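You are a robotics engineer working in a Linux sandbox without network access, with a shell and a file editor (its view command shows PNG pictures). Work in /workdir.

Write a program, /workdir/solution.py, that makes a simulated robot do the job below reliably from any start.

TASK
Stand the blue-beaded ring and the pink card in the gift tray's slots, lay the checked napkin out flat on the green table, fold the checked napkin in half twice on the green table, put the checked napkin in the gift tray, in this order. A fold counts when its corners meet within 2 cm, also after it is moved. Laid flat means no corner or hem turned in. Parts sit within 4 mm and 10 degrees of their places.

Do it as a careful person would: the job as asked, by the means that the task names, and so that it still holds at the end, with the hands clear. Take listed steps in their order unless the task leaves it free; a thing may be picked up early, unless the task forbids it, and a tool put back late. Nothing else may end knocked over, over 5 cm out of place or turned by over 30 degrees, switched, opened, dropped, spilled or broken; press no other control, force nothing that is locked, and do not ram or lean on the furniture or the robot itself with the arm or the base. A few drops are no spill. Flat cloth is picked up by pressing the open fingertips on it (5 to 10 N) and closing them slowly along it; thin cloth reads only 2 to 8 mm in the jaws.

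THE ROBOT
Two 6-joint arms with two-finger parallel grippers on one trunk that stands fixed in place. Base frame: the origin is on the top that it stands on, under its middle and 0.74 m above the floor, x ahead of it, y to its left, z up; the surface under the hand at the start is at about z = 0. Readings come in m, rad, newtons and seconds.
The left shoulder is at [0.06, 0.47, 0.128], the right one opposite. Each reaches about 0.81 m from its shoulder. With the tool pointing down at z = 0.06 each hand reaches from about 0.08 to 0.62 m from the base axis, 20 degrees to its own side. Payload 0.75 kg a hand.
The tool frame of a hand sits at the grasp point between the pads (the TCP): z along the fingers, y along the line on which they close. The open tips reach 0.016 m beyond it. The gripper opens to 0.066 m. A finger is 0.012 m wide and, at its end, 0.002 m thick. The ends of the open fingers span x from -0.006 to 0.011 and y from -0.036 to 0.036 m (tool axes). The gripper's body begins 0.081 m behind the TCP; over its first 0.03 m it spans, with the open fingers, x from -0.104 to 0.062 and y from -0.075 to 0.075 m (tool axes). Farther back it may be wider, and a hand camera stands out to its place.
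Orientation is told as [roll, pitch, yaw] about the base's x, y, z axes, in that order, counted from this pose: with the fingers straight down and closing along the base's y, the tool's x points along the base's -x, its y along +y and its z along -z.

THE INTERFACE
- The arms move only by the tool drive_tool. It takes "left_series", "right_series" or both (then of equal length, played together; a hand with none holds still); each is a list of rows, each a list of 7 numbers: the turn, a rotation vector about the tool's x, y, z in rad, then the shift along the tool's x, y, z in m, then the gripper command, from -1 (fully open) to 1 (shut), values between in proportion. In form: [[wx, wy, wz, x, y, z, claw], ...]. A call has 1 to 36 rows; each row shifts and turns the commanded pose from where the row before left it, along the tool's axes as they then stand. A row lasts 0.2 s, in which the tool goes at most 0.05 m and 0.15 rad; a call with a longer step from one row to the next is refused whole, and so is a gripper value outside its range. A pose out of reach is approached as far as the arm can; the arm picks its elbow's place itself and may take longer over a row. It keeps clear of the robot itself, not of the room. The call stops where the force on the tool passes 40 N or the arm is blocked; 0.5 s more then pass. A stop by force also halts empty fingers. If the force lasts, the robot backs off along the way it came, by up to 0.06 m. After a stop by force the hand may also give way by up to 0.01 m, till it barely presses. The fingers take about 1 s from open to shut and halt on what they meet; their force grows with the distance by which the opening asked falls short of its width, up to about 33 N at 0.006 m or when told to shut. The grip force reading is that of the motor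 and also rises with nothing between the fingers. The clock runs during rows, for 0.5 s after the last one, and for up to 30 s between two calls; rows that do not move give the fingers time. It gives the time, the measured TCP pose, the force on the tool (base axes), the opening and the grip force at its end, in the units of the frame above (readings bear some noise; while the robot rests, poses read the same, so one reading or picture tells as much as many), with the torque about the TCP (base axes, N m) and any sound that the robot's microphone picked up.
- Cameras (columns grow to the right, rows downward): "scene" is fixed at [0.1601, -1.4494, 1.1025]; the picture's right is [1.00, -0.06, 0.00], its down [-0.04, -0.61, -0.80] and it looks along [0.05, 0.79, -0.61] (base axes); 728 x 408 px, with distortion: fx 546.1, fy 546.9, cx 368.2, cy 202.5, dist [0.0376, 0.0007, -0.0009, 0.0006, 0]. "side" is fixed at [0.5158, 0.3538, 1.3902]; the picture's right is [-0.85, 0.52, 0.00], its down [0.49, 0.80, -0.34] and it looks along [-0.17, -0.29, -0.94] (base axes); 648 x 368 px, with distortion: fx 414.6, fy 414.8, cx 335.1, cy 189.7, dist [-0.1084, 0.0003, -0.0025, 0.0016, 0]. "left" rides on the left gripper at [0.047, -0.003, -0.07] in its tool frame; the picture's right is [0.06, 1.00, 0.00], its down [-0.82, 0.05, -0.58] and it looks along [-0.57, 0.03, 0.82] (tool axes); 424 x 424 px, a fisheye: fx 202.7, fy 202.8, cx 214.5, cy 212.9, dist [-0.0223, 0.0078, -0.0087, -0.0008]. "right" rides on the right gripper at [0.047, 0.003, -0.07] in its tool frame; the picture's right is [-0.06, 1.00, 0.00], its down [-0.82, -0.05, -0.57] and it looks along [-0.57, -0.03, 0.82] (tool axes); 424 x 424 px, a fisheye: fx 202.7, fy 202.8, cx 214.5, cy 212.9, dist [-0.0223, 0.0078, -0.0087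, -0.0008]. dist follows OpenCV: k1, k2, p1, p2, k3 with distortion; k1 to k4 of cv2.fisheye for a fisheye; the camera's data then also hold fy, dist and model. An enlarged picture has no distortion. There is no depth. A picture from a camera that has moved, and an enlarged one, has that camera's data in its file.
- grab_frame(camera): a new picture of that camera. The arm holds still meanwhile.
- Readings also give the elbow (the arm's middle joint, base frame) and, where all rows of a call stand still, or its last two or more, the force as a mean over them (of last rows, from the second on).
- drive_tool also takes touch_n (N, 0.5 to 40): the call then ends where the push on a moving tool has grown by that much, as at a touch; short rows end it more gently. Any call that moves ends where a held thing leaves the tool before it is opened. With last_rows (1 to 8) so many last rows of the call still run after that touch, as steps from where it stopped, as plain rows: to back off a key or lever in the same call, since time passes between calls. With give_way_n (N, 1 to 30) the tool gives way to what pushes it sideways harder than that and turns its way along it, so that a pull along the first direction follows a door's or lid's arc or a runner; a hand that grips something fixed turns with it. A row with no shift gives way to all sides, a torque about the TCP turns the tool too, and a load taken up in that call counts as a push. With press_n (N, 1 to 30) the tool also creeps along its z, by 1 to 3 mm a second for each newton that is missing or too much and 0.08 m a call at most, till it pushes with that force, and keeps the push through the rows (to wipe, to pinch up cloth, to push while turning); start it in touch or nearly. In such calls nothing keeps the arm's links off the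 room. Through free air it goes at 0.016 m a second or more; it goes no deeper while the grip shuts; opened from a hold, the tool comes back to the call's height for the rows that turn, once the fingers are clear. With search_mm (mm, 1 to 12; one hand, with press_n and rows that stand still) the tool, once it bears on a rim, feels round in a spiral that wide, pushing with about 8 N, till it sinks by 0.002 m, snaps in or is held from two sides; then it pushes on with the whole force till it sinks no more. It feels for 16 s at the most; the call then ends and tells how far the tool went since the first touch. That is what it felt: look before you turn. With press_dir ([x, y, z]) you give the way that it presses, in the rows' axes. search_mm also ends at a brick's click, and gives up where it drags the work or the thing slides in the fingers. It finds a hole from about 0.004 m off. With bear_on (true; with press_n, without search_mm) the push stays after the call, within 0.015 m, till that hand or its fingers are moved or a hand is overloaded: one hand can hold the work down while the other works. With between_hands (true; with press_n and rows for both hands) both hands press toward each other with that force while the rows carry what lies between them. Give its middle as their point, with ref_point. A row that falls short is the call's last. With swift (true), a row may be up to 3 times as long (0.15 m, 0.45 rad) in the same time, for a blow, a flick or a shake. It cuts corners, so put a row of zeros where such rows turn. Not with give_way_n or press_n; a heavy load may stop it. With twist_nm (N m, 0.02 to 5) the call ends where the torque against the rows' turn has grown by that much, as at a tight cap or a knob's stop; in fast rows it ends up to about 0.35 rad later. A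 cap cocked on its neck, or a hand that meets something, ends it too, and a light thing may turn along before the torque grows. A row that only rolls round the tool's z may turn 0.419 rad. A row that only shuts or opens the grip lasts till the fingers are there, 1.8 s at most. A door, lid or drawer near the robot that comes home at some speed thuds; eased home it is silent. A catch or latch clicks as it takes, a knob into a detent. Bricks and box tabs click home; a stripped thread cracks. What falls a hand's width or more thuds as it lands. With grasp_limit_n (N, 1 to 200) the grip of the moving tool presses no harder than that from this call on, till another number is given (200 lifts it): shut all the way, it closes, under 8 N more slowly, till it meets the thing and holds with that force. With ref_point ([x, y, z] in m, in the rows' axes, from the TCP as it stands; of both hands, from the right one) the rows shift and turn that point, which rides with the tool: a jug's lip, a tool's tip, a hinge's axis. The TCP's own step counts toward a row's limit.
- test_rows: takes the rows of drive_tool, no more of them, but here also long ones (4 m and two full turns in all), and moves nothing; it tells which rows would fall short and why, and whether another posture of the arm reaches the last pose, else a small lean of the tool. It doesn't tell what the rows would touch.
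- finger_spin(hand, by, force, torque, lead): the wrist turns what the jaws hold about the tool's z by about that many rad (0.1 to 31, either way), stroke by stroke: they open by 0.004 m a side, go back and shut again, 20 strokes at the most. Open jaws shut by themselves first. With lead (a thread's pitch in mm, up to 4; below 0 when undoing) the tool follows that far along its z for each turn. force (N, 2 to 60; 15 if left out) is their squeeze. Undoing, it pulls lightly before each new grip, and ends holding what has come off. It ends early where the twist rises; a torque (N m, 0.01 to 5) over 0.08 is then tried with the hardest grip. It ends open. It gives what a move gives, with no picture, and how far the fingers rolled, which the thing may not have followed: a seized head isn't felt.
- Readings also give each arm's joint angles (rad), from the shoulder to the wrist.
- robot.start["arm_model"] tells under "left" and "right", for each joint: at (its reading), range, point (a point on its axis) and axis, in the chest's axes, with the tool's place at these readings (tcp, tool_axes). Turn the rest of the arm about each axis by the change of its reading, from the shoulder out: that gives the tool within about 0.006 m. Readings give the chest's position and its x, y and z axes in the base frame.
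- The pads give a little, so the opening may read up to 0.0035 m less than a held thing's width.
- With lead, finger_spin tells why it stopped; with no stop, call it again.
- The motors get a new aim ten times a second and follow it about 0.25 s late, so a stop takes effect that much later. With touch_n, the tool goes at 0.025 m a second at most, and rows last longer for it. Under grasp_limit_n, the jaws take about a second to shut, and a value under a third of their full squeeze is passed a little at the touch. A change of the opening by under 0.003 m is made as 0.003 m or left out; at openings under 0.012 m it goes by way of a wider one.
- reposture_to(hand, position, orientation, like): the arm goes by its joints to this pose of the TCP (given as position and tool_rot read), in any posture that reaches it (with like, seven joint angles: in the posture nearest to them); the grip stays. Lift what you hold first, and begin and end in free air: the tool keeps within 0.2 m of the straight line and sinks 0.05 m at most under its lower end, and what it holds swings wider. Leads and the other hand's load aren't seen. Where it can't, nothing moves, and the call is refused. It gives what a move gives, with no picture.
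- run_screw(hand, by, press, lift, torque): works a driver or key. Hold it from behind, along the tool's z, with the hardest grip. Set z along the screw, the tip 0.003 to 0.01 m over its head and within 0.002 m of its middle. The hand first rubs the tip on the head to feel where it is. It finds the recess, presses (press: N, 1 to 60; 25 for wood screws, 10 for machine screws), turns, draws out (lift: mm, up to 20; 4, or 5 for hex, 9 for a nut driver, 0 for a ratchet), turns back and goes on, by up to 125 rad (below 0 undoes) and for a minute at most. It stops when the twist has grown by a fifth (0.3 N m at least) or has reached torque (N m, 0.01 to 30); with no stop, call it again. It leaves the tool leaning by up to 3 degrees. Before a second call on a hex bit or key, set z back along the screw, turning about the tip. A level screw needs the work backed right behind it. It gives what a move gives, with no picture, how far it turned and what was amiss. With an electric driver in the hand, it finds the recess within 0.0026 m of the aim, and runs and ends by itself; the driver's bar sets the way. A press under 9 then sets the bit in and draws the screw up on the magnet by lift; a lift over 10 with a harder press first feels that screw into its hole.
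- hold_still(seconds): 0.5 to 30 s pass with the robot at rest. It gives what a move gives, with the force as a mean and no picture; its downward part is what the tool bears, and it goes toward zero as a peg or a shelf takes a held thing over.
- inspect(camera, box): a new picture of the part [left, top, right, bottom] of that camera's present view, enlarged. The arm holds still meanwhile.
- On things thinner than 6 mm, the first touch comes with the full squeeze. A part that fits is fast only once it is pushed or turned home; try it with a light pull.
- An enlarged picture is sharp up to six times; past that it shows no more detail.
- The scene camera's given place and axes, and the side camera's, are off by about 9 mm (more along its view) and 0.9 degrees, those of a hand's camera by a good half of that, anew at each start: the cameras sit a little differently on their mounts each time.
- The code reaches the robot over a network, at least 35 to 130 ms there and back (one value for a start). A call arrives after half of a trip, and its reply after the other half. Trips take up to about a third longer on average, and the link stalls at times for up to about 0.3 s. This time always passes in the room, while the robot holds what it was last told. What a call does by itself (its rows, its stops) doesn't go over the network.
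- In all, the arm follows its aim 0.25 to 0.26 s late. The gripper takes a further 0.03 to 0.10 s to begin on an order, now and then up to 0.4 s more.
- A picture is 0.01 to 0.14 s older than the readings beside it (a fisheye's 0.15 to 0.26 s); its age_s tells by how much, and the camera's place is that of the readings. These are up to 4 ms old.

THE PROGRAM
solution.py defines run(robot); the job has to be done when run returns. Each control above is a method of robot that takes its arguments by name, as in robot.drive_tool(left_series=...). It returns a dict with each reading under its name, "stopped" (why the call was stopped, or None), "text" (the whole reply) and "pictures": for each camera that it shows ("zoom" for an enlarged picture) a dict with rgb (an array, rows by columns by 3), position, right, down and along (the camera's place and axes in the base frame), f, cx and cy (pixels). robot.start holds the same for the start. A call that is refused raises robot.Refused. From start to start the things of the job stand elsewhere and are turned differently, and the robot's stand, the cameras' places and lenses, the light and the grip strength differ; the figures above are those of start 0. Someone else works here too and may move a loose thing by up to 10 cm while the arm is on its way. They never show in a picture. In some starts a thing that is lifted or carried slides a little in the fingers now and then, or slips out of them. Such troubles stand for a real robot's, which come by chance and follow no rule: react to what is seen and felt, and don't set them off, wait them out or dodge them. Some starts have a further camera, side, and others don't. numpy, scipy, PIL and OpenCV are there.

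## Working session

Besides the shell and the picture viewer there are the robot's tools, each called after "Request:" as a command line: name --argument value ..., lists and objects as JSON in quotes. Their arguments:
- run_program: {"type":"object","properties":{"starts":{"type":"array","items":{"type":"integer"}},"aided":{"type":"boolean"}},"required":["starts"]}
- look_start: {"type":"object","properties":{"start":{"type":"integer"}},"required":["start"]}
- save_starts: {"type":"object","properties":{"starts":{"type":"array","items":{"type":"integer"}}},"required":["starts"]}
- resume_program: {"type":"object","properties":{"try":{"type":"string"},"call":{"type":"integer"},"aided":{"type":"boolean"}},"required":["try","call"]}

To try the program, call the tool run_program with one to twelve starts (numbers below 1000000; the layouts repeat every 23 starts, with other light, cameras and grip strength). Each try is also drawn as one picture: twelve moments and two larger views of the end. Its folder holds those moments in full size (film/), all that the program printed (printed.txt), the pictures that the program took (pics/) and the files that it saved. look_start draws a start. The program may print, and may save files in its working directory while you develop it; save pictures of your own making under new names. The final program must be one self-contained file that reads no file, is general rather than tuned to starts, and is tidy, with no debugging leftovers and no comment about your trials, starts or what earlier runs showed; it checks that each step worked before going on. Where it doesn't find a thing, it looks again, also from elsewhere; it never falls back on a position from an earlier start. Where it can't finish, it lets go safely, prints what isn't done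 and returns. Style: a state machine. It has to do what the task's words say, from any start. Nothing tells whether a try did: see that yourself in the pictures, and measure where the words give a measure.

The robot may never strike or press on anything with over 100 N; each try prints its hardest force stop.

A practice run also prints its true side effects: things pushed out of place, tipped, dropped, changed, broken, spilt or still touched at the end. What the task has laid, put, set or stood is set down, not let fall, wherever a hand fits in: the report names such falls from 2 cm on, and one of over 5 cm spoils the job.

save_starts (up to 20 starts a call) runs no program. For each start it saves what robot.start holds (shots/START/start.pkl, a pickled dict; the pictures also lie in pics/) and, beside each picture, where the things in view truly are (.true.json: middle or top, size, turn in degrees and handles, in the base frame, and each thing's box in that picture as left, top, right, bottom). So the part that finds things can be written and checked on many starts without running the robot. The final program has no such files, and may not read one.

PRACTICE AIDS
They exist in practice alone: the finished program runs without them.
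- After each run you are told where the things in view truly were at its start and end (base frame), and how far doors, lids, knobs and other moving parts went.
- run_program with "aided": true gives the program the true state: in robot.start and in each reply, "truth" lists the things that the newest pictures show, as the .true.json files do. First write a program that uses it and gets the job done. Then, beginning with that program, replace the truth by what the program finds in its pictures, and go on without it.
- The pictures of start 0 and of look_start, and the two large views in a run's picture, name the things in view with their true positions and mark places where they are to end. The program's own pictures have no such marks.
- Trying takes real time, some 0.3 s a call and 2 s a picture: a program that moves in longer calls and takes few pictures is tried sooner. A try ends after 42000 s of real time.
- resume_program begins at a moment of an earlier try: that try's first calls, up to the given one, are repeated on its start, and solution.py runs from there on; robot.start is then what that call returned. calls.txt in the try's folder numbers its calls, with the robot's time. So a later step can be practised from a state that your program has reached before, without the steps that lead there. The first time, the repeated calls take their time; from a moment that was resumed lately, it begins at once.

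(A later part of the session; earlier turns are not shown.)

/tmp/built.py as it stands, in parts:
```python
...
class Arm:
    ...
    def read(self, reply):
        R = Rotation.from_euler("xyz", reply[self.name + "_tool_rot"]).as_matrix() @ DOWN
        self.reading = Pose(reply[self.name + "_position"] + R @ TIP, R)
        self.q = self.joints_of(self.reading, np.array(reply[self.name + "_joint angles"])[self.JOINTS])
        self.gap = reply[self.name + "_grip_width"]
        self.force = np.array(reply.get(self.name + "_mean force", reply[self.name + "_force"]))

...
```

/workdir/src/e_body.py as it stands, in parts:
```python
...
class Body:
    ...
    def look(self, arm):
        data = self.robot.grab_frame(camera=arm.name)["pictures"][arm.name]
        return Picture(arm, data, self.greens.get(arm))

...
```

```bash
cd /workdir; cat src/f_map.py; cat dev/lays.py dev/exp.py
```

```text
from f_things import *

# ---------------------------------------------------------------------------- the napkin, seen from above

SIDE = 0.34                 # of the napkin
CHECKS = 0.024              # from one of its blue stripes to the next
BITE = 0.046                # the jaws' opening for a pinch

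Corner = namedtuple("Corner", "index p outward angle true")
# Where to pinch, the bearing along which the jaws close, and the way that the hand is to move as they open.
Grip = namedtuple("Grip", "p across outward", defaults=[np.zeros(3)])
# Corners, lengths of the sides, how far the outline strays from the sides, and how far it stays from each corner.
Quad = namedtuple("Quad", "corners sides strays cuts")
Flaw = namedtuple("Flaw", "size p outward tucked")                      # so much cloth is missing there, or slack
Hem = namedtuple("Hem", "merit grips inward length kind")


def blur(values, width, order=0):
    return ndimage.gaussian_filter(values * 1.0, width, order)


def detail(image, mask):
    """An image less its local mean, within a mask."""
    return (image - blur(image * mask, 5) / np.maximum(blur(mask, 5), 1e-3)) * mask


def checks(pattern):
    """For each cell a number whose angle is four times that of the checks, and whose size is up to one."""
    saddle = blur(pattern, 2, (0, 2)) - blur(pattern, 2, (2, 0)) + 2j * blur(pattern, 2, (1, 1))
    return (pattern != 0) * saddle ** 2 / np.maximum(blur(np.abs(saddle) ** 2, 4), 1e-4)


def fit_line(points):
    """A point on the line through these points, and its direction from the first toward the last."""
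    direction = np.linalg.svd(points - points.mean(0), full_matrices=False)[2][0]
    return points.mean(0), direction * np.sign(direction @ (points[-1] - points[0]))


def crossing(first, second):
    (a, u), (b, v) = first, second
    return a + u * np.cross(b - a, v)[2] / np.cross(u, v)[2]


class TopView:
    """The napkin as several pictures show it, laid onto a grid at the height of a level."""

    CELL = 0.002

    def __init__(self, pictures, room, level=0.002, centre=(0.33, 0.02), size=(0.88, 1.25)):
        self.origin = at_height(np.asarray(centre[:2]) - np.asarray(size) / 2, level)
        points = self.points(np.moveaxis(np.indices((np.array(size) / self.CELL).astype(int))[::-1], 0, -1))
        total, cloth, self.pattern, weave = (np.zeros(points.shape[:2], kind) for kind in (float, float, float, complex))
        bed = box_distance(room.boxes["bed"], points) < 0.005
        self.rgb = np.zeros(points.shape)  # dev
        for picture in pictures:
            view = picture.view()
            pixels = view.project(points)
            blue, red = sample(picture.blue, pixels), sample(picture.red, pixels)
            free = in_sight(picture, points) & (sample(picture.light, pixels) > 0.25)
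            weight = np.minimum(ndimage.distance_transform_edt(free) / 10, 1) ** 2
            for z in (0.015, 0.03):
                weight[free] *= room.distance(points[free] + (view.p - points[free]) * z / view.p[2], ["bed"]) > 0.004
            weight *= (view.p[2] / norm(points - view.p)) ** 4 / norm(points - view.p) ** 2
            share = np.clip((red + 0.5 * blue) / 0.195, 0, 1) * (blue > red)
            share[bed] = ndimage.binary_closing(blue - red > 0.25, np.ones((9, 9)))[bed]
            total += weight
            cloth += weight * share
            pattern = detail(blue - red, ndimage.binary_erosion(free & (share > 0.5)))
            self.pattern += weight ** 2 * pattern
            weave += weight * checks(pattern)
            self.rgb += weight[..., None] * np.stack([sample(picture.rgb[..., k], pixels) for k in range(3)], -1)  # dev
        seen = total > 0.02
        total = np.maximum(total, 1e-9)
        self.rgb /= total[..., None]  # dev
        self.share, self.weave, self.pattern = cloth / total, weave / total, self.pattern / total ** 2
        self.bare = ndimage.binary_dilation(seen & (self.share < 0.5), iterations=3) * 1.0
        free = (room.distance(points, ["bed"]) > 0.005 * ~bed) & (room.on_table(points) > 0)
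        cloth = ndimage.binary_opening(seen & free & (self.share >= 0.5))
        found = blobs(ndimage.binary_fill_holes(cloth), 500)
        if not found:
            raise Unseen("the napkin is not in view")
        self.mask = max(found, key=lambda blob: np.abs(self.weave[blob]).sum())
        self.depth = (ndimage.distance_transform_edt(self.mask) - 0.5) * self.CELL
        self.cloth = self.points(pixels_of(self.mask))
        self.area, self.middle = len(self.cloth) * self.CELL ** 2, self.cloth.mean(0)
        self.outline = self.trace()
        self.hidden = np.mean(sample(self.bare, self.cells(self.outline)) < 0.5)      # of the outline

    def points(self, cells):
        return self.origin + self.CELL * np.concatenate([cells[..., ::-1], 0 * cells[..., :1]], -1)

    def cells(self, points):
        return (np.asarray(points) - self.origin)[..., 1::-1] / self.CELL

    def trace(self):
        """Points round the napkin, a cell apart and counter-clockwise."""
        fine = cv2.resize(ndimage.gaussian_filter(self.mask.astype(np.float32), 0.7), None, fx=3, fy=3) > 0.5
        contour = max(cv2.findContours(fine.astype(np.uint8), cv2.RETR_EXTERNAL, cv2.CHAIN_APPROX_NONE)[0], key=len)
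        points = ndimage.gaussian_filter1d(self.points((contour[:, 0] - 1) / 3), 2, axis=0, mode="wrap")
        along = np.r_[0, np.cumsum(norm(np.diff(points, axis=0)))]
        return np.array([np.interp(np.arange(0, along[-1], self.CELL), along, c) for c in points.T]).T

    def at(self, index):
        return self.outline[np.asarray(index) % len(self.outline)]

    def grain(self, point, radius=0.018):
        """Bearing of the checks round a point, up to quarter turns, and how plain it is."""
        weave = self.weave[self.mask][norm(self.cloth - point) < radius]
        return -np.angle(weave.sum()) / 4, abs(weave.sum()) / max(np.abs(weave).sum(), 1e-9)

    def chart(self, places):
        """The axes of the checks, and where these places are on the cloth, to judge by the stripes on the way to them."""
        angle = self.grain(self.middle, 0.12)[0]
        axes = np.array([heading(angle), heading(angle + np.pi / 2)])
        rays = self.cells(np.linspace(self.middle, places, 120, axis=1))
        ahead = np.zeros((len(places), 2))
        for k, axis in enumerate(axes):
            stripes = np.zeros(self.mask.shape, complex)
            stripes[self.mask] = self.pattern[self.mask] * np.exp(-2j * np.pi * (self.cloth - self.middle) @ axis / CHECKS)
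            ahead[:, k] = np.unwrap(np.angle(sample(blur(stripes, 3.5), rays)))[:, -1] / (2 * np.pi) * CHECKS
        return axes, (places - self.middle) @ axes.T + ahead

    def flaws(self):
        """Where the napkin is turned in or slack, worst first; none if it is far from open."""
        axes, chart = self.chart(self.outline)
        chart = ndimage.median_filter(chart, (7, 1), mode="wrap")
        middles = CHECKS * np.arange(-2.5, 3)
        short = SIDE / 2 - np.abs(chart[..., None] - middles)
        chart -= middles[((np.abs(short) < 0.003).sum(0) - (short < -0.006).sum(0)).argmax(1)]
        hem = np.abs(wrap(SIDE / 2 - np.abs(chart).max(1), CHECKS)) < 0.0035
        flaws = []
        for mark in itertools.product((-1, -0.7, 0, 0.7, 1), repeat=2):
            way, mark = np.trunc(mark), SIDE / 2 * np.array(mark)
            if way.any():
                i, j = (norm(chart - end).argmin() for end in (mark, mark - SIDE * way))
                missing = norm(mark - chart[i]) - 0.004 * way.all()
                slack = norm(chart[i] - chart[j]) - norm(self.outline[i] - self.outline[j])
                if missing > 0.003:
                    tucked = hem[norm(self.outline - self.outline[i]) < max(0.6 * missing, 0.006)].mean() < 0.6
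                    flaws.append(Flaw(missing, self.outline[i], unit(mark - chart[i]) @ axes, tucked))
                else:
                    flaws.append(Flaw(0.5 * slack, self.outline[i], unit(way) @ axes, False))
        flaws.sort(key=lambda flaw: -flaw.size)
        self.hemmed = hem.mean()  # dev
        return flaws if hem.mean() > 0.55 and flaws[0].size < 0.065 and self.area > 0.8 * SIDE ** 2 else []

    def tip(self, near, ways):
        """The top layer's corner near a point, to judge by the stripes inside it, and the ways out over its two hems."""
        inside = (near - self.cloth) @ ways.T
        inside = np.abs(inside - 0.07).max(1) < 0.05
        places, pattern = self.cloth[inside] - near, self.pattern[self.mask][inside]
        axes = np.array([ways @ rot(turn * Z).T for turn in np.arange(-0.2, 0.2, 0.004)])
        stripes = np.exp(-2j * np.pi * axes @ places.T / CHECKS) @ pattern
        best = np.abs(stripes).sum(1).argmax()
        beyond = wrap((SIDE + CHECKS) / 2 - np.angle(stripes[best]) / (2 * np.pi) * CHECKS, CHECKS)
        self.plain = np.abs(stripes[best]) / max(np.abs(pattern).sum(), 1e-9), (pattern != 0).mean()  # dev
        return near + beyond @ axes[best], axes[best]

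    def corners(self, span=13):
        """The outline's convex corners; true ones are square, with both sides along the checks."""
        index = np.arange(len(self.outline))
        back, on = (unit(self.at(index + k * span) - self.at(index + k * 2)) for k in (-1, 1))
        turn = np.arctan2(np.cross(-back, on)[:, 2], (-back * on).sum(1))
        corners = []
        for i in np.flatnonzero((turn > 0.5) & (turn == ndimage.maximum_filter1d(turn, span, mode="wrap"))):
            sides = [fit_line(self.at(i + k * np.arange(3, span + 1))) for k in (-1, 1)]
            p, inward = crossing(*sides), unit(sides[0][1] + sides[1][1])
            p = p if norm(p - self.at(i)) < 0.008 else self.at(i)
            angle = np.arccos(np.clip(sides[0][1] @ sides[1][1], -1, 1))
            grain, plain = self.grain(p + 0.025 * inward)
            askew = abs(wrap(bearing(inward) + np.pi / 4 - grain, np.pi / 2))
            square = np.exp(-((angle - 1.52) / 0.35) ** 2 - (askew / 0.3) ** 2) * min(1, 0.4 + plain)
            pointed = 0.6 * np.clip((1.3 - angle) / 0.3, 0, 1)
            if sample(self.bare, self.cells(self.at(i + np.arange(-span, span + 1)))).min() > 0.5:
                corners.append(Corner(i, p, -inward, angle, max(square, pointed)))
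        return corners

    def has_room(self, grip):
        """Whether both open fingertips would stand on the cloth."""
        tips = [grip.p + a * (BITE / 2 + 0.003) * heading(grip.across) + b * 0.006 * heading(grip.across + np.pi / 2)
                for a in (1, -1) for b in (1, -1)]
        return sample(self.depth, self.cells(tips)).min() > 0.003

    def grip_at(self, run, kind):
        """The first grip of a kind that has room, from the start of a run of the outline on."""
        sense = np.sign(run[-1] - run[0])
        if kind == "side":
            sense, run = -sense, run[0] - sense * np.arange(35, 44)
        for i in run[{"across": 10, "hem": 4, "corner": 14, "side": 0}[kind]:max(len(run) // 2, 9)]:
            along = fit_line(self.at(i + sense * np.arange(-8, 13)))[1]
            inward = sense * np.cross(Z, along)
            grip = {"across": Grip(self.at(i) + (BITE / 2 + 0.009) * inward, bearing(inward)),
                    "hem": Grip(self.at(i) + 0.013 * inward, bearing(along), -along),
                    "side": Grip(self.at(i) + 0.013 * inward, bearing(along)),
                    "corner": Grip(self.at(i) + 0.029 * inward, bearing(along - inward), -unit(along + inward))}[kind]
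            if self.has_room(grip):
                return grip
        return None

    def straight_run(self, corner, sense, corners):
        """The places of the outline from a corner on, for as long as it runs about straight."""
        run = corner.index + sense * np.arange(int(1.06 * SIDE / self.CELL))
        for end in range(20, len(run)):
            points = self.at(run[:end]) - corner.p
            if np.abs(np.cross(unit(points[-1]), points)[:, 2]).max() > 0.008 + 0.04 * norm(points[-1]):
                break
        last = [(k, other) for other in corners for k in range(max(20, end - 20), min(end + 5, len(run)))
                if (run[k] - other.index) % len(self.outline) == 0]
        return (run[:last[0][0] + 1], last[0][1].true) if last else (run[:end - 8], 0.0)

    def hems(self):
        """Straight stretches of the outline to spread the napkin by, the likeliest whole hems first."""
        corners, hems = self.corners(), []
        for corner, sense in itertools.product(corners, (1, -1)):
            run, true = self.straight_run(corner, sense, corners)
            a, b = self.at(run[[0, -1]])
            length = norm(b - a)
            if length < 0.12:
                continue
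            inward = sense * np.cross(Z, unit(b - a))
            grains = [self.grain(p + 0.014 * inward, 0.015)[0] for p in self.at(run[6:-6:8])]
            along = np.mean(np.abs(wrap(np.array(grains) - bearing(b - a), np.pi / 2)) < 0.3)
            merit = length / SIDE * (0.4 + along) + 0.5 * (corner.true + true) - 0.1 * inward[0]
            for kind, least, reach in (("across", 0.1, 0.024), ("hem", 0.16, 0.034), ("corner", 0.16, 0.034), ("side", 0.26, 0.03)):
                grips = [self.grip_at(ends, kind) for ends in (run, run[::-1])]
                if None not in grips and norm(grips[0].p - grips[1].p) > least:
                    short = sum(max(abs((grip.p - end) @ unit(b - a)) - reach, 0) for grip, end in zip(grips, (a, b)))
                    hems.append(Hem(merit - 6 * short + 3 * (kind != "across") * (length - 0.24), grips, inward, length, kind))
        return sorted(hems, key=lambda hem: -hem.merit)

    def quad(self):
        """Straight sides fitted to the outline."""
        corners = np.c_[cv2.boxPoints(cv2.minAreaRect(self.outline[:, :2].astype(np.float32))), [self.origin[2]] * 4]
        for _ in range(3):
            along = unit(np.roll(corners, -1, 0) - corners)
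            off = np.abs(np.cross(along, self.outline[:, None] - corners)[..., 2])
            apart = norm(self.outline[:, None] - corners)
            inner = apart.min(1) > 0.012 + 1.4 * apart.min(0).clip(0, 0.03)[apart.argmin(1)]
            points = [self.outline[inner & (off.argmin(1) == k)] for k in range(4)]
            if min(map(len, points)) < 10:
                return Quad(corners, np.zeros(4), 1.0, np.ones(4))
            sides = [fit_line(side) for side in points]
            corners = np.array([crossing(sides[k - 1], sides[k]) for k in range(4)])
        return Quad(corners, norm(np.roll(corners, -1, 0) - corners), off.min(1)[inner].max(),
                    norm(self.outline[:, None] - corners).min(0))

    def side(self, a, b):
        """The line that the outline follows near a stretch from a to b; None unless it is straight there."""
        along = (self.outline - a) @ unit(b - a)
        near = (np.abs(np.cross(unit(b - a), self.outline - a)[:, 2]) < 0.025) & (along > 0) & (along < norm(b - a))
        points = self.outline[near][np.argsort(along[near])]
        if len(points) < 0.8 * norm(b - a) / self.CELL:
            return None
        middle, direction = fit_line(points)
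        return (middle, direction) if np.abs(np.cross(direction, points - middle)[:, 2]).max() < 0.007 else None

    def across(self, facing):
        """The middles of the side that about faces a way, and of the side opposite."""
        corners = self.quad().corners
        middles = (corners + np.roll(corners, -1, 0)) / 2
        k = np.argmax(unit(middles - corners.mean(0)) @ facing)
        return middles[k], middles[k - 2]
"""dev: lay kinds and page profiles"""
from exp import *
P0=PAGE_WAY
P1=[(0.045,0.038,1.05),(0.082,0.072,0.75),(0.128,0.115,0.45),(0.172,0.132,0.3),(0.22,0.09,0.3),(0.262,0.048,0.2),(0.294,0.022,-0.25),(0.309,0.014,-0.75)]
P2=[(0.045,0.038,1.05),(0.082,0.072,0.7),(0.125,0.11,0.3),(0.16,0.122,0.0),(0.2,0.08,-0.1),(0.245,0.04,-0.3),(0.285,0.02,-0.6),(0.309,0.014,-0.75)]
P3=[(0.045,0.038,1.05),(0.082,0.072,0.75),(0.125,0.11,0.45),(0.16,0.122,0.3),(0.2,0.08,0.3),(0.245,0.04,0.2),(0.285,0.02,-0.25),(0.309,0.014,-0.75)]
def pages(body,corners):
    right=body.right; plans=[plan_turn(body,corners,globals()[n]) for n in V['pages']]; postures,entry,arc=plans[0]
    body.travel(postures,widths={right:OPEN}); ways=unit(corners[1]-corners[[0,2]]); fake=type(body.robot).__name__=='Fake'
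    goal=corners[1] if fake else TopView([body.look(body.left)],body.room,0.005).tip(corners[1]-0.002*ways.sum(0),ways)[0]-0.002*ways[1]
    body.move({right:entry[0]},step=0.025,rest=1); body.move({right:entry[1]},step=0.008,rest=1,free=False)
    body.follow({right:entry[2:]},step=0.008,rest=1,free=False); work_jaws(body,{right:jaw_toward(right,Z)},0.0)
    body.follow({right:arc[:1]},step=0.015,free=False); LOG('cloth','clasped')
    for k,(n,(_,_,arc)) in enumerate(zip(V['pages'],plans)):
        print(' PROFILE',n); body.follow({right:arc[1:]},step=0.015,rest=1,free=False)
        if not fake: flap_miss(body,goal,ways); print('      ',ntr(body.robot)[1][:18])
        if k<len(plans)-1: body.follow({right:arc[-2::-1]},step=0.022,rest=1,free=False)
    work_jaws(body,{right:jaw_toward(right,Z)},0.02); body.move({right:backed(right.aim,0.06)},step=0.012)
    if not fake: flap_miss(body,goal,ways)
    i_job.STATES['inspect_napkin']=State(0,None)
def lay_batch(variants):
    def go(robot):
        v=variants.get(startno(),{}); V.update(v); V['quick']=1; d=begin(robot); print('variant',v); g_cloth.CLASP_PLACE=V.get('place',0.074)
        job=Job(d); d.body=job.body; hook(d,job); gated(d,job,40,gate=False,films=False); log1=HOOK[0]; todo=list(V['kinds']); hems0=TopView.hems
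        def log(tag,*a):
            if tag=='state': print(f'[real {time.time()-d.t0:.0f}]',end=' ')
            if tag=='hem' and job.flaws and todo: todo.pop(0)
            if tag=='laid' and V.get('film') and job.flaws and job.folds==0:
                for arm in job.body.arms: keep(d,'laid',job.body.zoom(arm,at_height(arm.pose.p,0.003),0.07))
            if tag=='cloth' and a[0] in('opened','nipped','pinched','alone','drawn') or tag=='slid': return
            log1(tag,*a)
        TopView.hems=lambda s:[h for h in hems0(s) if h.kind in ((todo[:1] or ['side'] if job.flaws else [V['early']])+['across'])]
        look=job.inspect_napkin
        def inspect():
            st=look()
            if job.folds==0:
                if todo or not job.flaws or (job.flaws[0].size>0.02 and d.t<TCAP[0]): return 'flatten'
                job.corners=job.top.quad().corners; return 'first_fold'
            if st in('flatten','mend_napkin'):
                if not 0.4<d.truth['checked napkin']['lies_open']<0.56: return None
                near,far=job.top.across(job.facing); job.corners=job.top.quad().corners; job.facing=unit(near-far)
                return 'to_edge' if job.visits['place_napkin'] else 'place_napkin'
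            return st
        job.inspect_napkin=inspect; i_job.fold_second=pages
        HOOK[0]=log; Job.finish=lambda s:None
        job.survey(); del job.room.boxes['napkin']; job.run('inspect_napkin'); report(d)
    return guarded(go)
"""dev: capped runs with the truth deciding what is flat or folded"""
from job import *
import g_cloth, f_map
TCAP=[760]
def true_folds(d):
    t=d.truth['checked napkin']; C=np.array(t['own_corners']); D=np.sort(norm(C[:,None]-C),1)
    if D.max()<0.0205: return 2
    if D[:,1].max()<0.02 and D[:,2].min()>0.3: return 1
    if D[:,1].min()>0.329 and t['lies_open']>=0.96: return 0
    return None
def sides(d):
    t=d.truth['checked napkin']; C=np.array(t['own_corners']); c=C.mean(0); o=np.argsort(np.arctan2(*(C-c)[:,1::-1].T))
    return ' '.join('%d:%s'%(i,(C[i]*1e3).round().astype(int)) for i in o)
def gated(d,job,cap,gate=True,films=True):
    own=g_cloth.folds_of; log0=HOOK[0]
    def log(tag,*a):
        if tag=='napkin':
            log0(tag,a[0],(own(a[0].quad()),true_folds(d)))
            if d.truth['checked napkin']['lies_open']>0.8: print('     ',sides(d))
            return
        if tag=='state' and d.t>TCAP[0]: i_job.STATES.update({k:State(0,None) for k in('flatten','mend_napkin','ring','card')})
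        if tag=='centre': print(f' {d.n} centre',*[np.round(x,4) if not isinstance(x,Arm) else '' for x in a]); return
        if tag=='taut':
            log0(tag,*a)
            if films: film(d,'taut',('scene',),[0.42,0,0.2],0.27); print('     hang',sides(d))
            return
        if tag=='laid':
            if films: film(d,'laid',('scene',),[0.38,0,0.03],0.24); print(f' {d.n} laid',ntr(d)[1],sides(d))
            return
        log0(tag,*a)
    HOOK[0]=log
    if gate: i_job.folds_of=lambda quad: true_folds(d)
    i_job.STATES['inspect_napkin']=State(job.visits['inspect_napkin']+cap,'inspect_napkin')
    i_job.STATES['flatten']=State(job.visits['flatten']+cap-1,'inspect_napkin')
def batch(variants,cap):
    def go(robot):
        v=variants[startno()]; V.update(v); d=begin(robot); print('variant',v)
        job=Job(d); d.body=job.body; hook(d,job); gated(d,job,cap,gate=False)
        finish=job.finish; job.finish=lambda:None; job.__dict__.pop('finish'); Job.finish,fin=(lambda s:None),Job.finish
        job.run()
        if job.visits['inspect_napkin']==0:
            print('RIGID FAILED',job.done); job.recover(Trouble('x'),False); job.room.boxes.pop('napkin',None); job.run('inspect_napkin')
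        fin(job); report(d)
    return guarded(go)
def cloth_batch(variants,gate=True,films=False):
    def go(robot):
        v=variants.get(startno(),{}); V.update(v); V['quick']=1; d=begin(robot); print('variant',v)
        job=Job(d); d.body=job.body; hook(d,job); gated(d,job,40,gate=gate,films=films); log1=HOOK[0]
        def log(tag,*a):
            if tag=='state' and a[0]=='to_edge': i_job.STATES['flatten']=State(0,None)
            if tag=='state': print(f'[real {time.time()-d.t0:.0f}]',end=' ')
            if tag=='cloth' and a[0] in('opened','nipped','pinched','alone','drawn') or tag=='slid': return
            log1(tag,*a)
        HOOK[0]=log; Job.finish=lambda s:None
        job.survey(); del job.room.boxes['napkin']; job.run('inspect_napkin'); report(d)
    return guarded(go)
```

```bash
cd /workdir; cat dev/job.py dev/lab.py; cat /tmp/t_k.py; cat dev/build.py
```

```text
"""dev wrapper: the job with logging against the truth"""
from aided import *
import i_job
from i_job import *
NAMES={'cornered ring':'blue-beaded ring','ring':'blue-beaded ring','fallen ring':'blue-beaded ring','card':'pink card','stand':'card stand','block':'ring block','full stand':'card stand'}
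def tr(d,n):
    t=d.truth.get(NAMES[n]); return '%s %s y%.0f t%.0f'%(n,(np.array(t['centre'])*1e3).round().astype(int),t['yaw'],t['tilt']) if t else ''
def ntr(d):
    t=d.truth.get('checked napkin')
    if not t or 'own_corners' not in t: return None,''
    C=np.array(t['own_corners']); D=norm(C[:,None]-C)*1e3
    s='open %.2f top %.0f'%(t['lies_open'],t['top_z']*1e3)
    if D.max()<60: s+=' worst %.0f '%D.max()+' '.join(str((c*1e3).round().astype(int)) for c in C[np.argsort(-C[:,2])])
    elif np.sort(D,1)[:,1].max()<50: s+=' pairs %.0f %.0f '%(np.sort(D,1)[:,1].min(),np.sort(D,1)[:,1].max())+' '.join(str((c*1e3).round().astype(int)) for c in C[np.lexsort((-C[:,2],C[:,1]>C[:,1].mean()))])
    return C,s
def hook(d,job,verbose=1):
    b=job.body; cur=['ring']; store=[]; os.makedirs('v',exist_ok=True); last={}
    def dump(name,obj):
        b.robot=None; pickle.dump(obj,open(name,'wb')); b.robot=d
    def peek():
        if d.truth: d.inspect(camera='right',box=[150,150,270,270])
    import g_cloth
    if not hasattr(g_cloth,'ov0'): g_cloth.ov0=g_cloth.overview
    def ov(body,c):
        last['pics']=g_cloth.ov0(body,c); return last['pics']
    g_cloth.overview=i_job.overview=ov
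    def log(tag,*a):
        if tag=='state':
            print(f'{d.n} t{d.t:.0f} == {a[0]}')
            if a[0]!='inspect_napkin': dump(f'c{d.n:03d}.pkl',(d.n,d.start,d.truth,job,a[0]))
        elif tag=='trouble':
            import traceback; print('   at','<'.join(f'{f.name}:{f.lineno}' for f in traceback.extract_tb(a[0].__traceback__)[:0:-1]))
        elif tag=='fit':
            p,name,f,q,f0=a; cv2.imwrite(f'v/{d.n:03d}_{name.replace(" ","")}_{p.arm.name}.png',fitpic(p)[...,::-1])
            if name in NAMES: cur[0]=name
            dump(f'v/{d.n:03d}_fit.pkl',(b,name,p.arm.name,p.data,p.q,p.width,f0,f,dict(d.truth)))
            print(f' {d.n} fit {p.arm.name[0]} {name} {told(f,f0)} q{q:.2f}', '|',tr(d,cur[0]))
        elif tag=='gripped': print(f' {d.n} gripped {a[0].gap} lean {np.degrees(np.arccos(min(1,-a[0].pose.R[2,2]))):.0f}')
        elif tag in('at','down'): print(f' {d.n} {tag}',told(a[1]))
        elif tag=='slot': peek(); print(f' {d.n} {a[1]}',told(a[2]),a[0].force.round(),'|',tr(d,cur[0]))
        elif tag=='any ring': print(f' {d.n} any ring',told(a[0]),round(a[1],2),'|',tr(d,'ring'))
        elif tag=='napkin':
            tv=a[0]; C,s=ntr(d); q,_,dev,cuts=tv.quad(); last['tv']=tv; last['C']=C; last['f']=f'v/{d.n:03d}_top.png'
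            print(f' {d.n} NAP area {tv.area:.4f} dev {dev*1e3:.0f} sides',(norm(np.roll(q,-1,0)-q)*1e3).round().astype(int),'folds',a[1],'|',s,'cuts',(cuts*1e3).round().astype(int))
            cv2.imwrite(last['f'],draw(tv,C)); dump(f'v/{d.n:03d}_top.pkl',(b,[(p.arm.name,p.data,p.q,p.width) for p in last['pics']],C))
        elif tag in('hem','trail'):
            pts=[g.p for g in a[0].grips] if tag=='hem' else [p.p for p in a[0].values()]
            print(f' {d.n} {tag}','%.2f%s'%(a[0].merit,a[0].kind[0].upper()) if tag=='hem' else [x.name for x in a[0]],*[(p[:2]*1e3).round().astype(int) for p in pts])
            cv2.imwrite(last['f'],draw(last['tv'],last['C'],pts)); last['C'] is None or print('     held',*[norm((last['C']-p)[:,:2]).argmin() for p in pts])
        elif tag=='press': last['press']=[((x.pose.p-P.p)*1e3).round(1).tolist() for x,P in a[0].items()]
        elif tag=='shut': last['shut']=[x.gap for x in a[0]]
        elif tag=='lifted': print(f' {d.n} pinch',last['press'],last.get('shut'),[x.gap for x in a[0]])
        elif tag in('cloth','slid'):
            if d.truth:
                if tag=='cloth' and a[0] in('before','under','in') and not V.get('quick'): keep(d,a[0],b.zoom(b.right,b.right.pose.p,0.075))
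                if tag=='cloth' and a[0] in('before','under','in') and V.get('quick'): pass
                else: film(d,a[0] if a else tag,('scene',),at_height(np.mean([x.pose.p for x in b.arms if x.pose.p[2]<0.15],0),0.02),0.16)
                C=ntr(d)[0]; print(f' {d.n}',tag,*a,*['%s %.4f'%((x.pose.p*1e3).round().astype(int),x.gap) for x in b.arms if x.pose.p[2]<0.15],'|',*[(c*1e3).round().astype(int) for c in C])
        elif tag=='miss':
            tv,goal,ways,askew,miss=a; C=ntr(d)[0]; w=lambda v:(np.asarray(v)@ways.T*1e3).round().astype(int)
            print(f' {d.n} MISS',w(miss),'askew',w(0.17*askew)[1],'plain %.2f %.2f'%(tv.plain[0].min(),tv.plain[1]),'hand',w(b.right.pose.p-goal),'|',*['%s z%.0f'%(w(c-goal),c[2]*1e3) for c in C[np.argsort(-C[:,2])]])
            cv2.imwrite(f'v/{d.n:03d}_miss.png',draw(tv,C,[goal,goal+miss],0.17))
        elif tag=='taut': print(f' {d.n} span {a[0]:.3f} -> {a[1]:.3f}',[x.gap for x in b.arms])
        elif tag=='laid':
            if job.folds>0: peek(); print(f' {d.n} laid',ntr(d)[1])
        elif tag=='flaws':
            if a[0]:
                C=last['C']; s=[]
                for k in range(4):
                    x=[x for x in a[0] if norm((x.p-C[k])[:2])<0.035 and x.size>0.005]; s.append('%d%s'%(x[0].size*1e3,'T'*int(x[0].tucked)) if x else '^%d'%(C[k,2]*1e3) if C[k,2]>0.009 else '-')
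                print('     flaws ['+' '.join(s)+']',' '.join('%.0f%s@%d,%d'%(x.size*1e3,'T'*int(x.tucked),*(x.p[:2]*1e3)) for x in a[0][:4]))
        elif tag=='flaw':
            x,(arm,path,pin)=a; print(f' {d.n} MEND {arm.name} %.0f%s@%d,%d'%(x.size*1e3,'T'*int(x.tucked),*(x.p[:2]*1e3)),'n',x.outward[:2].round(1),'pin',(pin.p[:2]*1e3).round().astype(int))
            if 'tv' in last: cv2.imwrite(last['f'],draw(last['tv'],last['C'],[path[0].p,path[-1].p,pin.p]))
        elif tag=='mend':
            if V.get('watch'):
                arm,x=a[1:]; keep(d,a[0],b.zoom(arm,at_height(arm.pose.p+0.01*x.outward,0.003),0.06)); C=ntr(d)[0]; c=C[np.argmin(norm(C-x.p))]-x.p; p=arm.pose.p-x.p
                print('  ',d.n,a[0],'tip s%.0f z%.0f gap %.1f | corner s%.0f t%.0f z%.0f'%tuple(1e3*v for v in(p@x.outward,arm.pose.p[2],arm.gap,c@x.outward,c@np.cross(Z,x.outward),c[2]+x.p[2])),arm.force.round())
        elif tag in('calibrated','tray','page'): print(' ',tag,*a)
    HOOK[0]=log
def report(d): print('END',int(d.t),'calls',d.n,*[tr(d,n) for n in('ring','card','stand','block')],ntr(d)[1])
def whole(robot):
    d=begin(robot); job=Job(d); d.body=job.body; hook(d,job); job.run(); report(d)
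def go_on(robot,path,state=None):
    d=begin(robot); d.n,d.start,T,job,st=pickle.load(open(path,'rb')); d.truth={**T,**d.truth}; d.body=job.body; job.body.robot=d
    job.room.boxes.pop("mast's foot",None); job.__dict__.setdefault('mended',[]); hook(d,job); return d,job,state or st
"""dev: single cloth experiments from resumed moments"""
from exp import *
def old(robot,path):
    d,b,q=resume(robot,path)
    for a in b.arms: a.cargo=None; a.berth=0.008
    b.room.shoulders=[a.shoulder for a in b.arms]; b.room.frames={}; b.room.homes={}
    b.room.boxes['bed']=b.room.boxes.pop('gift tray')
    return d,b,q
def corners(d,cam='scene'):
    r=d.inspect(camera=cam,box=[200,60,520,340]) if cam=='scene' else d.inspect(camera=cam,box=[150,150,270,270])
    return np.array(d.truth['checked napkin']['own_corners'])
def mm(p): return str((np.asarray(p)*1e3).round().astype(int))
def lens(d,pairs):
    C=corners(d); return ' '.join('%.0f(z%.0f)'%(1e3*norm((C[i]-C[j])[:2]),1e3*max(C[i,2],C[j,2])) for i,j in pairs)
def down(b,poses,bite,force):
    b.travel({a:a.solve(hovering(a,poses[a],0.05)) if a in poses else a.parked for a in b.arms},widths=dict.fromkeys(poses,bite))
    b.move({a:shifted(p,0.01*Z) for a,p in poses.items()},step=0.025,rest=1,skip=['bed'])
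    b.move(poses,step=0.008,rest=1,free=False,skip=['bed']); b.bear_down(list(poses),force)
def rise(b,arms,by,step=0.004):
    for a in arms: a.push=np.zeros(3)
    b.move({a:shifted(a.aim,by*Z) for a in arms},step=step,free=False,skip=['bed'])
def two_layers(d,b,arm,x,y,across,bite,force,pairs,pace=0.006,shut=0.0,restore=True):
    pose=pinch_choices(b,arm,Grip(np.array([x,y,0]),across),[0])[0].pose
    s='x%.3f y%.3f bite %.3f F %d shut %.4f: '%(x,y,bite,force,shut)+lens(d,pairs)
    down(b,{arm:pose},bite,force); s+=' at '+mm(arm.pose.p)+' f%.0f'%arm.force[2]
    b.grip({arm:shut},pace=pace); s+=' | shut %.4f '%arm.gap+lens(d,pairs)
    rise(b,[arm],0.018); s+=' | %.4f'%arm.gap; rise(b,[arm],0.045,0.02); s+=' up %.4f '%arm.gap+lens(d,pairs)
    print(s)
    if restore:
        b.move({arm:shifted(pose,0.002*Z)},step=0.015,rest=1,free=False); b.bear_down([arm],5); b.grip({arm:OPEN},pace=0.01); rise(b,[arm],0.04,0.02)
def shot(d,tag,pic): keep(d,tag,pic)
def runno():
    import re; return int(re.search(r'runs/(\d+)_',os.getcwd()).group(1))
def close_look(d,b,arm,c,out,tag,r=0.05):
    eye=b.ranked(arm,[Pose(at_height(c+0.0*out,0.05),attitude(y,l)) for y in np.arange(-3,3,0.4) for l in(0,0.3,0.6)])[0]
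    b.travel(b.alone(arm,eye.q),widths={arm:OPEN}); keep(d,tag,b.zoom(arm,c-0.02*out,r))
def slide(b,arm,by,step=0.008): b.move({arm:shifted(arm.aim,by)},step=step,free=False,skip=['bed'])
_old=old
def old(robot,path):
    d,b,q=_old(robot,path)
    if type(robot).__name__=='Fake': robot.body=b; sys.stdout=sys.__stdout__
    return d,b,q
def runno():
    import re; return int(os.environ.get('RUN') or re.search(r'runs/(\d+)_',os.getcwd()).group(1))
def lean_of(pose): return np.arctan2(pose.R[:,2]@heading(yaw_of(pose.R)),-pose.R[2,2])
def shove(b,grips,goal,turn,force=4):
    mid=np.mean([g.p for g in grips.values()],0); best=[]
    for _,ch in compatible(b,{a:pinch_choices(b,a,g,[0])[:10] for a,g in grips.items()})[:12]:
        ends={a:level_choices(b,a,at_height(goal+rot(turn*Z)@(grips[a].p-mid),TOUCH),[yaw_of(c.pose.R)+turn],[0.0]) for a,c in ch.items()}
        for _,e in compatible(b,ends)[:2]:
            paths={a:[Pose(at_height(mid+t*(goal-mid)+rot(t*turn*Z)@(grips[a].p-mid),TOUCH),attitude(yaw_of(c.pose.R)+t*turn,lean_of(c.pose)*(1-t)+t*lean_of(e[a].pose))) for t in np.linspace(0,1,7)[1:]] for a,c in ch.items()}
            try: b.plan(paths,{a:c.q for a,c in ch.items()})
            except NoWay: continue
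            down(b,{a:c.pose for a,c in ch.items()},0.048,force)
            dz={a:a.aim.p[2]-TOUCH for a in ch}
            b.follow({a:[shifted(p,dz[a]*Z) for p in P] for a,P in paths.items()},step=0.012,free=False); return
    raise NoWay('shove')
def old_job(robot,path,folds,facing):
    d,b,q=old(robot,path); job=Job.__new__(Job); job.__dict__.update(body=b,room=b.room,left=b.left,right=b.right,visits=Counter(),done=3,unsure=set(),napkin=BENCH,top=None,folds=folds,facing=facing,used=[],ears=0)
    job.note_tray(np.array([0.33,-0.33,0.0])); hook(d,job)
    if type(robot).__name__=='Fake': fake_tops(job)
    return d,b,job
class FakeTop(TopView):
    def __init__(s,c,yaw,size): s.c=rectangle(c,yaw,size,0.002); s.middle=s.c.mean(0); s.outline=s.c; s.area=np.prod(size)
    def quad(s): return Quad(s.c,norm(np.roll(s.c,-1,0)-s.c),0.002,np.zeros(4))
def fake_tops(job):
    HOOK[0]=lambda tag,*a: print(tag,*[x for x in a if isinstance(x,(str,Exception))]) if tag in('state','trouble') else print(tag,*a) if tag=='page' else None
    def see(b,near):
        if job.visits['stow_napkin']: return FakeTop(job.room.boxes['bed'].centre,0,(0.17,0.17))
        return FakeTop(near,bearing(job.facing),(0.17 if job.folds else 0.34,0.34 if job.folds<2 else 0.17))
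    i_job.see_napkin=see; i_job.find_tray=lambda b,t:t
def at_view(robot,path,folds,facing,first):
    """go on from an overview; first is any checkpoint of that start"""
    d=begin(robot); _,d.start,T,*_=pickle.load(open(first,'rb')); d.truth={**T,**d.truth}; d.n=int(os.path.basename(path)[:3])
    b,pics,C=load_view(path); b.robot=d; d.body=b
    if type(robot).__name__=='Fake': robot.body=b; sys.stdout=sys.__stdout__
    job=Job.__new__(Job); job.__dict__.update(body=b,room=b.room,left=b.left,right=b.right,visits=Counter(),done=3,unsure=set(),napkin=BENCH,top=TopView(pics,b.room),folds=folds,facing=facing,used=[],ears=0)
    job.note_tray(np.array([0.33,-0.33,0.0])); hook(d,job)
    if type(robot).__name__=='Fake': fake_tops(job)
    return d,b,job
def fold_test(robot,path,variants,first):
    v=variants[runno()-first]; V.update(v)
    d,job,st=go_on(robot,path); b=job.body; print('variant',v)
    if type(robot).__name__=='Fake': robot.body=b; sys.stdout=sys.__stdout__; fake_tops(job)
    i_job.STATES['second_fold']=State(job.visits['second_fold'],'inspect_napkin'); job.visits['second_fold']-=1; Job.finish=lambda s:None
    for k in('flatten','place_napkin','stow_napkin'): i_job.STATES[k]=State(0,None)
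    job.run('second_fold'); print('at',d.n)
import sys; sys.path[:0]=['/workdir/dev','/workdir/src']
from lays import *
from fake import Fake
ims=[]
for f in sys.argv[1:]:
  r,s,c=f.split('/')
  for kind in ('corner','side','hem','across'):
    b,pics,C=load_view(f'/workdir/runs/{r}_start{s}/v/{c}_top.pkl'); top=TopView(pics,b.room) if kind=='corner' else top
    R=Fake(int(s)%23); R.body=b; b.robot=R; t=time.time(); H=[h for h in top.hems() if h.kind==kind]; lay=None
    for k,h in enumerate(H[:10]):
        lay=plan_spread(b,h,top.middle)
        if lay: break
    if lay:
        spread(b,lay,h); print(f,kind,k,len(H),'%.2f'%h.merit,[mm(g.p[:2]) for g in h.grips],lay.ahead[0],bool(lay.landing),'span %.3f'%lay.span,round(R.t),'cpu %.1f'%(time.time()-t),[mm(a.pose.p) for a in b.arms])
    else: print(f,kind,'NONE',len(H))
"""concatenate src into a single file"""
import re,sys
order='a_head b_arm c_picture d_calib e_body f_things f_map g_cloth h_parts i_job'.split()
out=[]
for name in order:
    lines=open(f'/workdir/src/{name}.py').read().split('\n'); skip=None; kept=[]
    for l in lines:
        ind=len(l)-len(l.lstrip())
        if skip is not None:
            if l.strip()=='' or ind>skip: continue
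            skip=None
        if re.match(r'from [a-z]_\w+ import \*',l) or l.strip().startswith('LOG('): continue
        if l.rstrip().endswith('# dev'):
            if l.strip().startswith('def '): skip=ind
            continue
        kept.append(l.rstrip())
    out.append('\n'.join(kept).strip('\n'))
text='\n\n\n'.join(out)+'\n'
text=re.sub(r'\n{4,}','\n\n\n',text)
assert 'LOG' not in text and '# dev' not in text
compile(text,'solution.py','exec')
import ast,collections
tree=ast.parse(text); names=collections.Counter()
for n in tree.body:
    if isinstance(n,(ast.FunctionDef,ast.ClassDef)): names[n.name]+=1
    elif isinstance(n,ast.Assign):
        for t in n.targets:
            for x in ast.walk(t):
                if isinstance(x,ast.Name): names[x.id]+=1
assert max(names.values())==1,[k for k,v in names.items() if v>1]
used=collections.Counter(x.id if isinstance(x,ast.Name) else x.attr for x in ast.walk(tree) if isinstance(x,(ast.Name,ast.Attribute)) and isinstance(x.ctx,ast.Load))
meths=[m.name for n in tree.body if isinstance(n,ast.ClassDef) for m in n.body if isinstance(m,ast.FunctionDef) and not m.name.startswith('__')]
print('unused:',[k for k in list(names)+meths if not used[k] and '"%s"'%k not in text and k!='run'])
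assert 'V.get' not in text and 'V[' not in text
open(sys.argv[1] if len(sys.argv)>1 else '/workdir/solution.py','w').write(text)
print(len(text.split('\n')),'lines')
```

```bash
cd /workdir; sed -i 's/^from lays import \*/from lays import *\nfrom lab import mm/' /tmp/t_k.py; python - <<'E'
import re
s=open('/workdir/dev/lays.py').read()
s=s.replace("""        look=job.inspect_napkin
        def inspect():
            st=look()""","""        look=Job.inspect_napkin
        def inspect(job):
            st=look(job)""").replace("job.inspect_napkin=inspect; i_job","Job.inspect_napkin=inspect; i_job")
open('/workdir/dev/lays.py','w').write(s)
E
time python /tmp/t_k.py 099/83/100 099/95/065 099/97/116 099/84/088; cat /tmp/t_lane.py; cat dev/aided.py dev/fake.py
```

```text
099/83/100 corner 0 8 2.65 ['[ 495 -117]', '[500 165]'] 1.0 True span 0.250 29 cpu 1.7 ['[496 168  91]', '[ 496 -127   91]']
099/83/100 side 0 8 2.65 ['[ 446 -133]', '[462 187]'] 1.0 True span 0.320 28 cpu 1.5 ['[453 186  91]', '[ 453 -146   91]']
099/83/100 hem 0 8 2.65 ['[ 512 -113]', '[516 165]'] 1.0 True span 0.233 30 cpu 1.7 ['[515 166  91]', '[ 515 -125   91]']
099/83/100 across 0 8 2.36 ['[ 491 -122]', '[499 176]'] 1.0 False span 0.298 31 cpu 1.5 ['[495 207 103]', '[ 495 -167  103]']
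099/95/065 corner 2 4 2.39 ['[287  13]', '[460 209]'] -1.0 True span 0.231 29 cpu 10.1 ['[202 168  91]', '[ 204 -129   91]']
099/95/065 side 0 2 2.45 ['[303  56]', '[ 501 -138]'] -1.0 True span 0.277 28 cpu 1.4 ['[247 164  91]', '[ 247 -124   91]']
099/95/065 hem 0 4 2.55 ['[279   1]', '[ 499 -168]'] -1.0 True span 0.232 29 cpu 1.4 ['[186 165  91]', '[ 186 -124   91]']
099/95/065 across 0 4 2.18 ['[284   5]', '[466 212]'] -1.0 False span 0.276 32 cpu 1.7 ['[205 183 103]', '[ 205 -142  103]']
099/97/116 corner 2 7 1.72 ['[200 -70]', '[193 161]'] -1.0 False span 0.196 37 cpu 7.7 ['[205 162 103]', '[ 205 -122  102]']
099/97/116 side 2 5 1.72 ['[ 233 -115]', '[237 181]'] -1.0 True span 0.295 32 cpu 2.3 ['[247 197  91]', '[ 247 -157   90]']
099/97/116 hem 0 7 2.00 ['[474 131]', '[195 179]'] 1.0 True span 0.238 31 cpu 1.7 ['[510 167  91]', '[ 513 -128   90]']
099/97/116 across 2 7 1.57 ['[203 -80]', '[197 169]'] -1.0 False span 0.249 33 cpu 4.5 ['[205 176 103]', '[ 205 -136  102]']
099/84/088 corner 0 4 1.92 ['[197 -91]', '[438 -81]'] 1.0 True span 0.206 35 cpu 2.1 ['[493 165  91]', '[ 496 -123   91]']
099/84/088 side 0 2 1.92 ['[174 -50]', '[492 -46]'] -1.0 True span 0.318 36 cpu 2.1 ['[247 202  91]', '[ 247 -162   91]']
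099/84/088 hem 0 5 1.92 ['[ 197 -107]', '[447 -95]'] 1.0 True span 0.205 34 cpu 1.9 ['[510 168  91]', '[ 515 -129   91]']
099/84/088 across 0 7 1.73 ['[189 -88]', '[445 -76]'] -1.0 False span 0.256 37 cpu 2.8 ['[205 207 103]', '[ 205 -167  103]']
import sys; sys.path[:0]=['/workdir/dev','/workdir/src']
from lab import *
from fake import Fake
import g_cloth
for run,s in (('090_start72/c421.pkl',72),('090_start73/c289.pkl',73)):
    n,st,T,job,state=pickle.load(open('/workdir/runs/'+run,'rb')); b=job.body
    r=Fake(s%23); r.body=b; b.robot=r; b.room.boxes.pop("mast's foot"); i_job.half_at_edge=lambda top,m,w: rectangle(m,bearing(w),(0.34,0.17),0.0)
    print(state,b.room.table.round(3),job.tray.round(3),[(c.round(3),a) for c,a in lane(b.room)])
    print({k:v for k,v in T['green table_top'].items()})
    fake_tops(job); job.folds=1; job.facing=X; job.napkin=np.array([0.305,0,0]); job.visits=Counter()
    def ov(body,c):
        t=r.t; p=overview0(body,c); print('  overview',[(x.arm.name,x.arm.pose.p.round(2)) for x in p],round(r.t-t)); return p
    overview0=g_cloth.overview; i_job.overview=ov
    i_job.TopView=lambda p,room,l: FakeTop(job.napkin,bearing(job.facing),(0.17,0.34))
    g_cloth.flap_miss=lambda body,goal,ways:(print('  post',body.left.pose.p.round(2),goal.round(2),round(r.t)),np.array([0.008,-0.012,0]))[1]
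    class TV:
        def __init__(s,*a): pass
        def tip(s,p,w): return p,w
    g_cloth.TopView=TV; job.mended=[]; FakeTop.flaws=lambda s:[]
    log=HOOK[0]; HOOK[0]=lambda tag,*a:(print('t',round(r.t),'cpu',round(time.process_time(),1),end=' ') if tag=='state' else None,log(tag,*a))
    i_job.STATES['block_back']=State(0,None); Job.finish=lambda s:None; job.run('inspect_napkin')
from harness import *
from e_body import *
def room_from_truth(b,d):
    for k in ('blue-beaded ring','pink card','ring block','card stand','gift tray'):
        t=d.truth.get(k)
        if t: b.room.boxes[k]=Box(np.array(t['centre']),np.radians(t['yaw']),t['size'][:2],t['foot_top_z'][1])
def boot(robot):
    d=begin(robot); b=d.body=Body(d)
    fake=type(robot).__name__=='Fake'
    if fake: robot.body=b; sys.stdout=sys.__stdout__
    for a in b.arms: b.synchronise(a)
    pics=survey(b)
    if fake:
        t=d.truth['green table_top']['top']; table=np.array([0,0.745,t[1]+0.62,0.08,0.62-t[1]]); tray=np.r_[d.truth['gift tray']['centre'][:2],0]; m=0
    else:
        tray=guess_tray(pics); table,tray,m=calibrate(b.arms,pics,tray)
    for a in b.arms: b.greens[a]=np.median([p.green for p in pics if p.arm is a],0)
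    b.room.table=table; room_from_truth(b,d)
    print(table,tray,m)
    return d,b,pics,tray
def nap(d,tag=''):
    t=d.truth['checked napkin']; print(tag,'t',d.t,'call',d.n,'real',round(time.time()-d.t0),t.get('own_corners'),t.get('lies_open'),t.get('top_z'))
    return np.array(t['own_corners']),np.array(t['centre'])
from g_cloth import *
def draw(tv,truth=None,marks=(),crop=0.27):
    im=np.clip(tv.rgb*[140,160,125],0,255).astype(np.uint8)[...,::-1]; im=cv2.resize(im,None,fx=2,fy=2)
    u=lambda p: tuple(int(round(v)) for v in tv.cells(p)*2+0.5)
    if tv.area:
        o=tv.outline
        for p in o[::2]: cv2.circle(im,u(p),0,(0,255,255),-1)
        for c in tv.corners():
            col=(0,0,255) if c.true>0.45 else (0,0,0); cv2.line(im,u(c.p),u(c.p+0.02*c.outward),col,2)
            cv2.putText(im,str(int(np.degrees(c.angle))),u(c.p+0.025*c.outward),0,0.4,col,1)
        for k,h in enumerate(tv.hems()[:3]):
            col=[(0,128,255),(0,200,0),(200,200,0)][k]
            for g in h.grips: cv2.line(im,u(g.p-BITE/2*heading(g.across)),u(g.p+BITE/2*heading(g.across)),col,2 if k==0 else 1)
            cv2.putText(im,'%.2f'%h.merit,u((h.grips[0].p+h.grips[1].p)/2),0,0.55,(0,0,0),2); cv2.line(im,u(h.grips[0].p),u(h.grips[1].p),col,1)
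        mid=u((o.min(0)+o.max(0))/2)
    else: mid=(im.shape[1]//2,im.shape[0]//2)
    for i,p in enumerate([] if truth is None else truth): cv2.circle(im,u(p),5,(255,0,255),1); cv2.putText(im,str(i),u(p),0,0.45,(255,0,255),1)
    for p in marks: cv2.drawMarker(im,u(p),(0,140,255),0,12,2)
    h=int(crop*1000); return cv2.getRectSubPix(im,(2*h,2*h),mid)[::-1,::-1].copy() if 0 else cv2.getRectSubPix(im,(2*h,2*h),mid)

def logged(d,b,tag,pics,marks=(),**k):
    tv=TopView(pics,b.room,**k); C,c=nap(d,tag) if 'own_corners' in d.truth['checked napkin'] else (None,None)
    os.makedirs('v',exist_ok=True); cv2.imwrite(f'v/{d.n:03d}_{tag}_top.png',draw(tv,C,marks))
    b.robot=None; pickle.dump((b,[(p.arm.name,p.data,p.q,p.width) for p in pics],C),open(f'v/{d.n:03d}_{tag}.pkl','wb')); b.robot=d
    return tv
def load_view(f):
    b,P,C=pickle.load(open(f,'rb')); pics=[]
    for name,data,q,w in P:
        a=getattr(b,name); a.q=q; a.gap=w; pics.append(Picture(a,data,b.greens[a]))
    return b,pics,C
def guarded(go):
    def run(robot):
        try: go(robot)
        except Exception:
            import traceback; e=sys.exc_info(); print('FAIL',repr(e[1])[:200],'<'.join(f'{f.name}:{f.lineno}' for f in traceback.extract_tb(e[2])[:0:-1]))
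    return run
def startno():
    import re; m=re.search(r'start(\d+)',os.getcwd()); return int(m.group(1)) if m else 0

def shots(d,b,tray):
    """close pictures of ring, card and slots"""
    L,R=b.arms; out=[]
    ring,card=(d.truth[k] for k in('blue-beaded ring','pink card'))
    navy=at_height(tray,0.035)+0.1225*heading(tray[2])+0.0575*heading(tray[2]+np.pi/2); pink=navy-0.115*heading(tray[2]+np.pi/2)
    for t,turn,slot,ryaw in((ring,0,navy,0),(ring,np.pi/2,navy,1.5),(card,np.pi/2,pink,0),(card,0,pink,1.5)):
        p=at_height(t['centre'],0.125); yaw=np.radians(t['yaw'])+turn
        cl=b.ranked(L,[L.upright(p,yaw+h) for h in(0,np.pi)]); cr=b.ranked(R,[R.upright(slot+0.06*Z,ryaw)])
        if not cl: continue
        b.travel({L:cl[0].q,R:cr[0].q})
        for a,q,r in((L,np.array(t['centre']),0.07),(R,slot,0.065)):
            z=b.zoom(a,q,r); out.append((a.name,t['name'],z.data,z.q,z.width)); keep(d,'shot',z)
    b.robot=None; pickle.dump((b,out,d.truth,tray),open('shots.pkl','wb')); b.robot=d

def fitpic(p,frame=None,size=300):
    im=p.data['rgb'].copy(); e,m=refine.last
    for u,k in zip(e.pixels,m): cv2.circle(im,tuple(np.round(u).astype(int).tolist()),2,(0,255,0) if abs(k)<0.0007 else (255,0,0),-1)
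    return im
def told(f,g=None):
    if g is not None: f=compose(inverse(g),f)
    return '%s %s'%((f.p*1e3).round(1),np.degrees(rotvec(f.R)).round(1))
"""a kinematic stand-in for the robot: checks that plans run"""
import sys,pickle,json,glob
sys.path[:0]=['/workdir/src','/workdir/dev']
from e_body import *
class Fake:
    class Refused(Exception): pass
    def __init__(s,k):
        s.start=pickle.load(open(f'/workdir/shots/{k}/start.pkl','rb')); s.t=0
        T={}
        for f in glob.glob(f'/workdir/shots/{k}/**/*.true.json',recursive=True):
            j=json.load(open(f)); j=j if isinstance(j,list) else j.get('things',j)
            for t in j: T[t['name']+('_top' if 'top' in t else '')]=t
        s.start['truth']=list(T.values())
        s.arms={n:Arm(s.start,n) for n in('left','right')}; s.q={n:a.q for n,a in s.arms.items()}; s.cmd={n:a.reading for n,a in s.arms.items()}; s.w={n:OPEN for n in s.arms}
        s.body=None
    def reply(s,**k):
        r=dict(stopped=None,text='',t=s.t,pictures={},**k)
        for n,a in s.arms.items():
            q=s.q[n]
            if s.body: q=getattr(s.body,n).goal
            p,R=a.chain(q)[0]
            r[n+'_position']=list(p-R@TIP); r[n+'_tool_rot']=list(Rotation.from_matrix(R@DOWN).as_euler('xyz')); r[n+'_joint angles']=list(np.insert(q,2,0)); r[n+'_grip_width']=max(s.w[n],0.003); r[n+'_force']=[0,0,0]
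        return r
    def drive_tool(s,**k):
        for n,a in s.arms.items():
            for r in k.get(n+'_series',[]):
                r=np.array(r); assert norm(r[:3])<=0.15 and norm(r[3:6])<=0.05 and abs(r[6])<=1,r
                s.w[n]=(1-r[6])/2*OPEN
        s.t+=0.6+0.2*max(len(v) for n,v in k.items() if n.endswith('series'))
        return s.reply()
    def reposture_to(s,**k): return s.reply()
    def hold_still(s,seconds): s.t+=seconds; return s.reply()
    def grab_frame(s,camera):
        r=s.reply(); r['pictures'][camera]=s.start['pictures'][camera]; return r
    def inspect(s,camera,box):
        r=s.reply(); r['pictures']['zoom']=s.start['pictures'][camera]; return r
real	0m56.660s
user	0m56.659s
sys	0m0.420s
```

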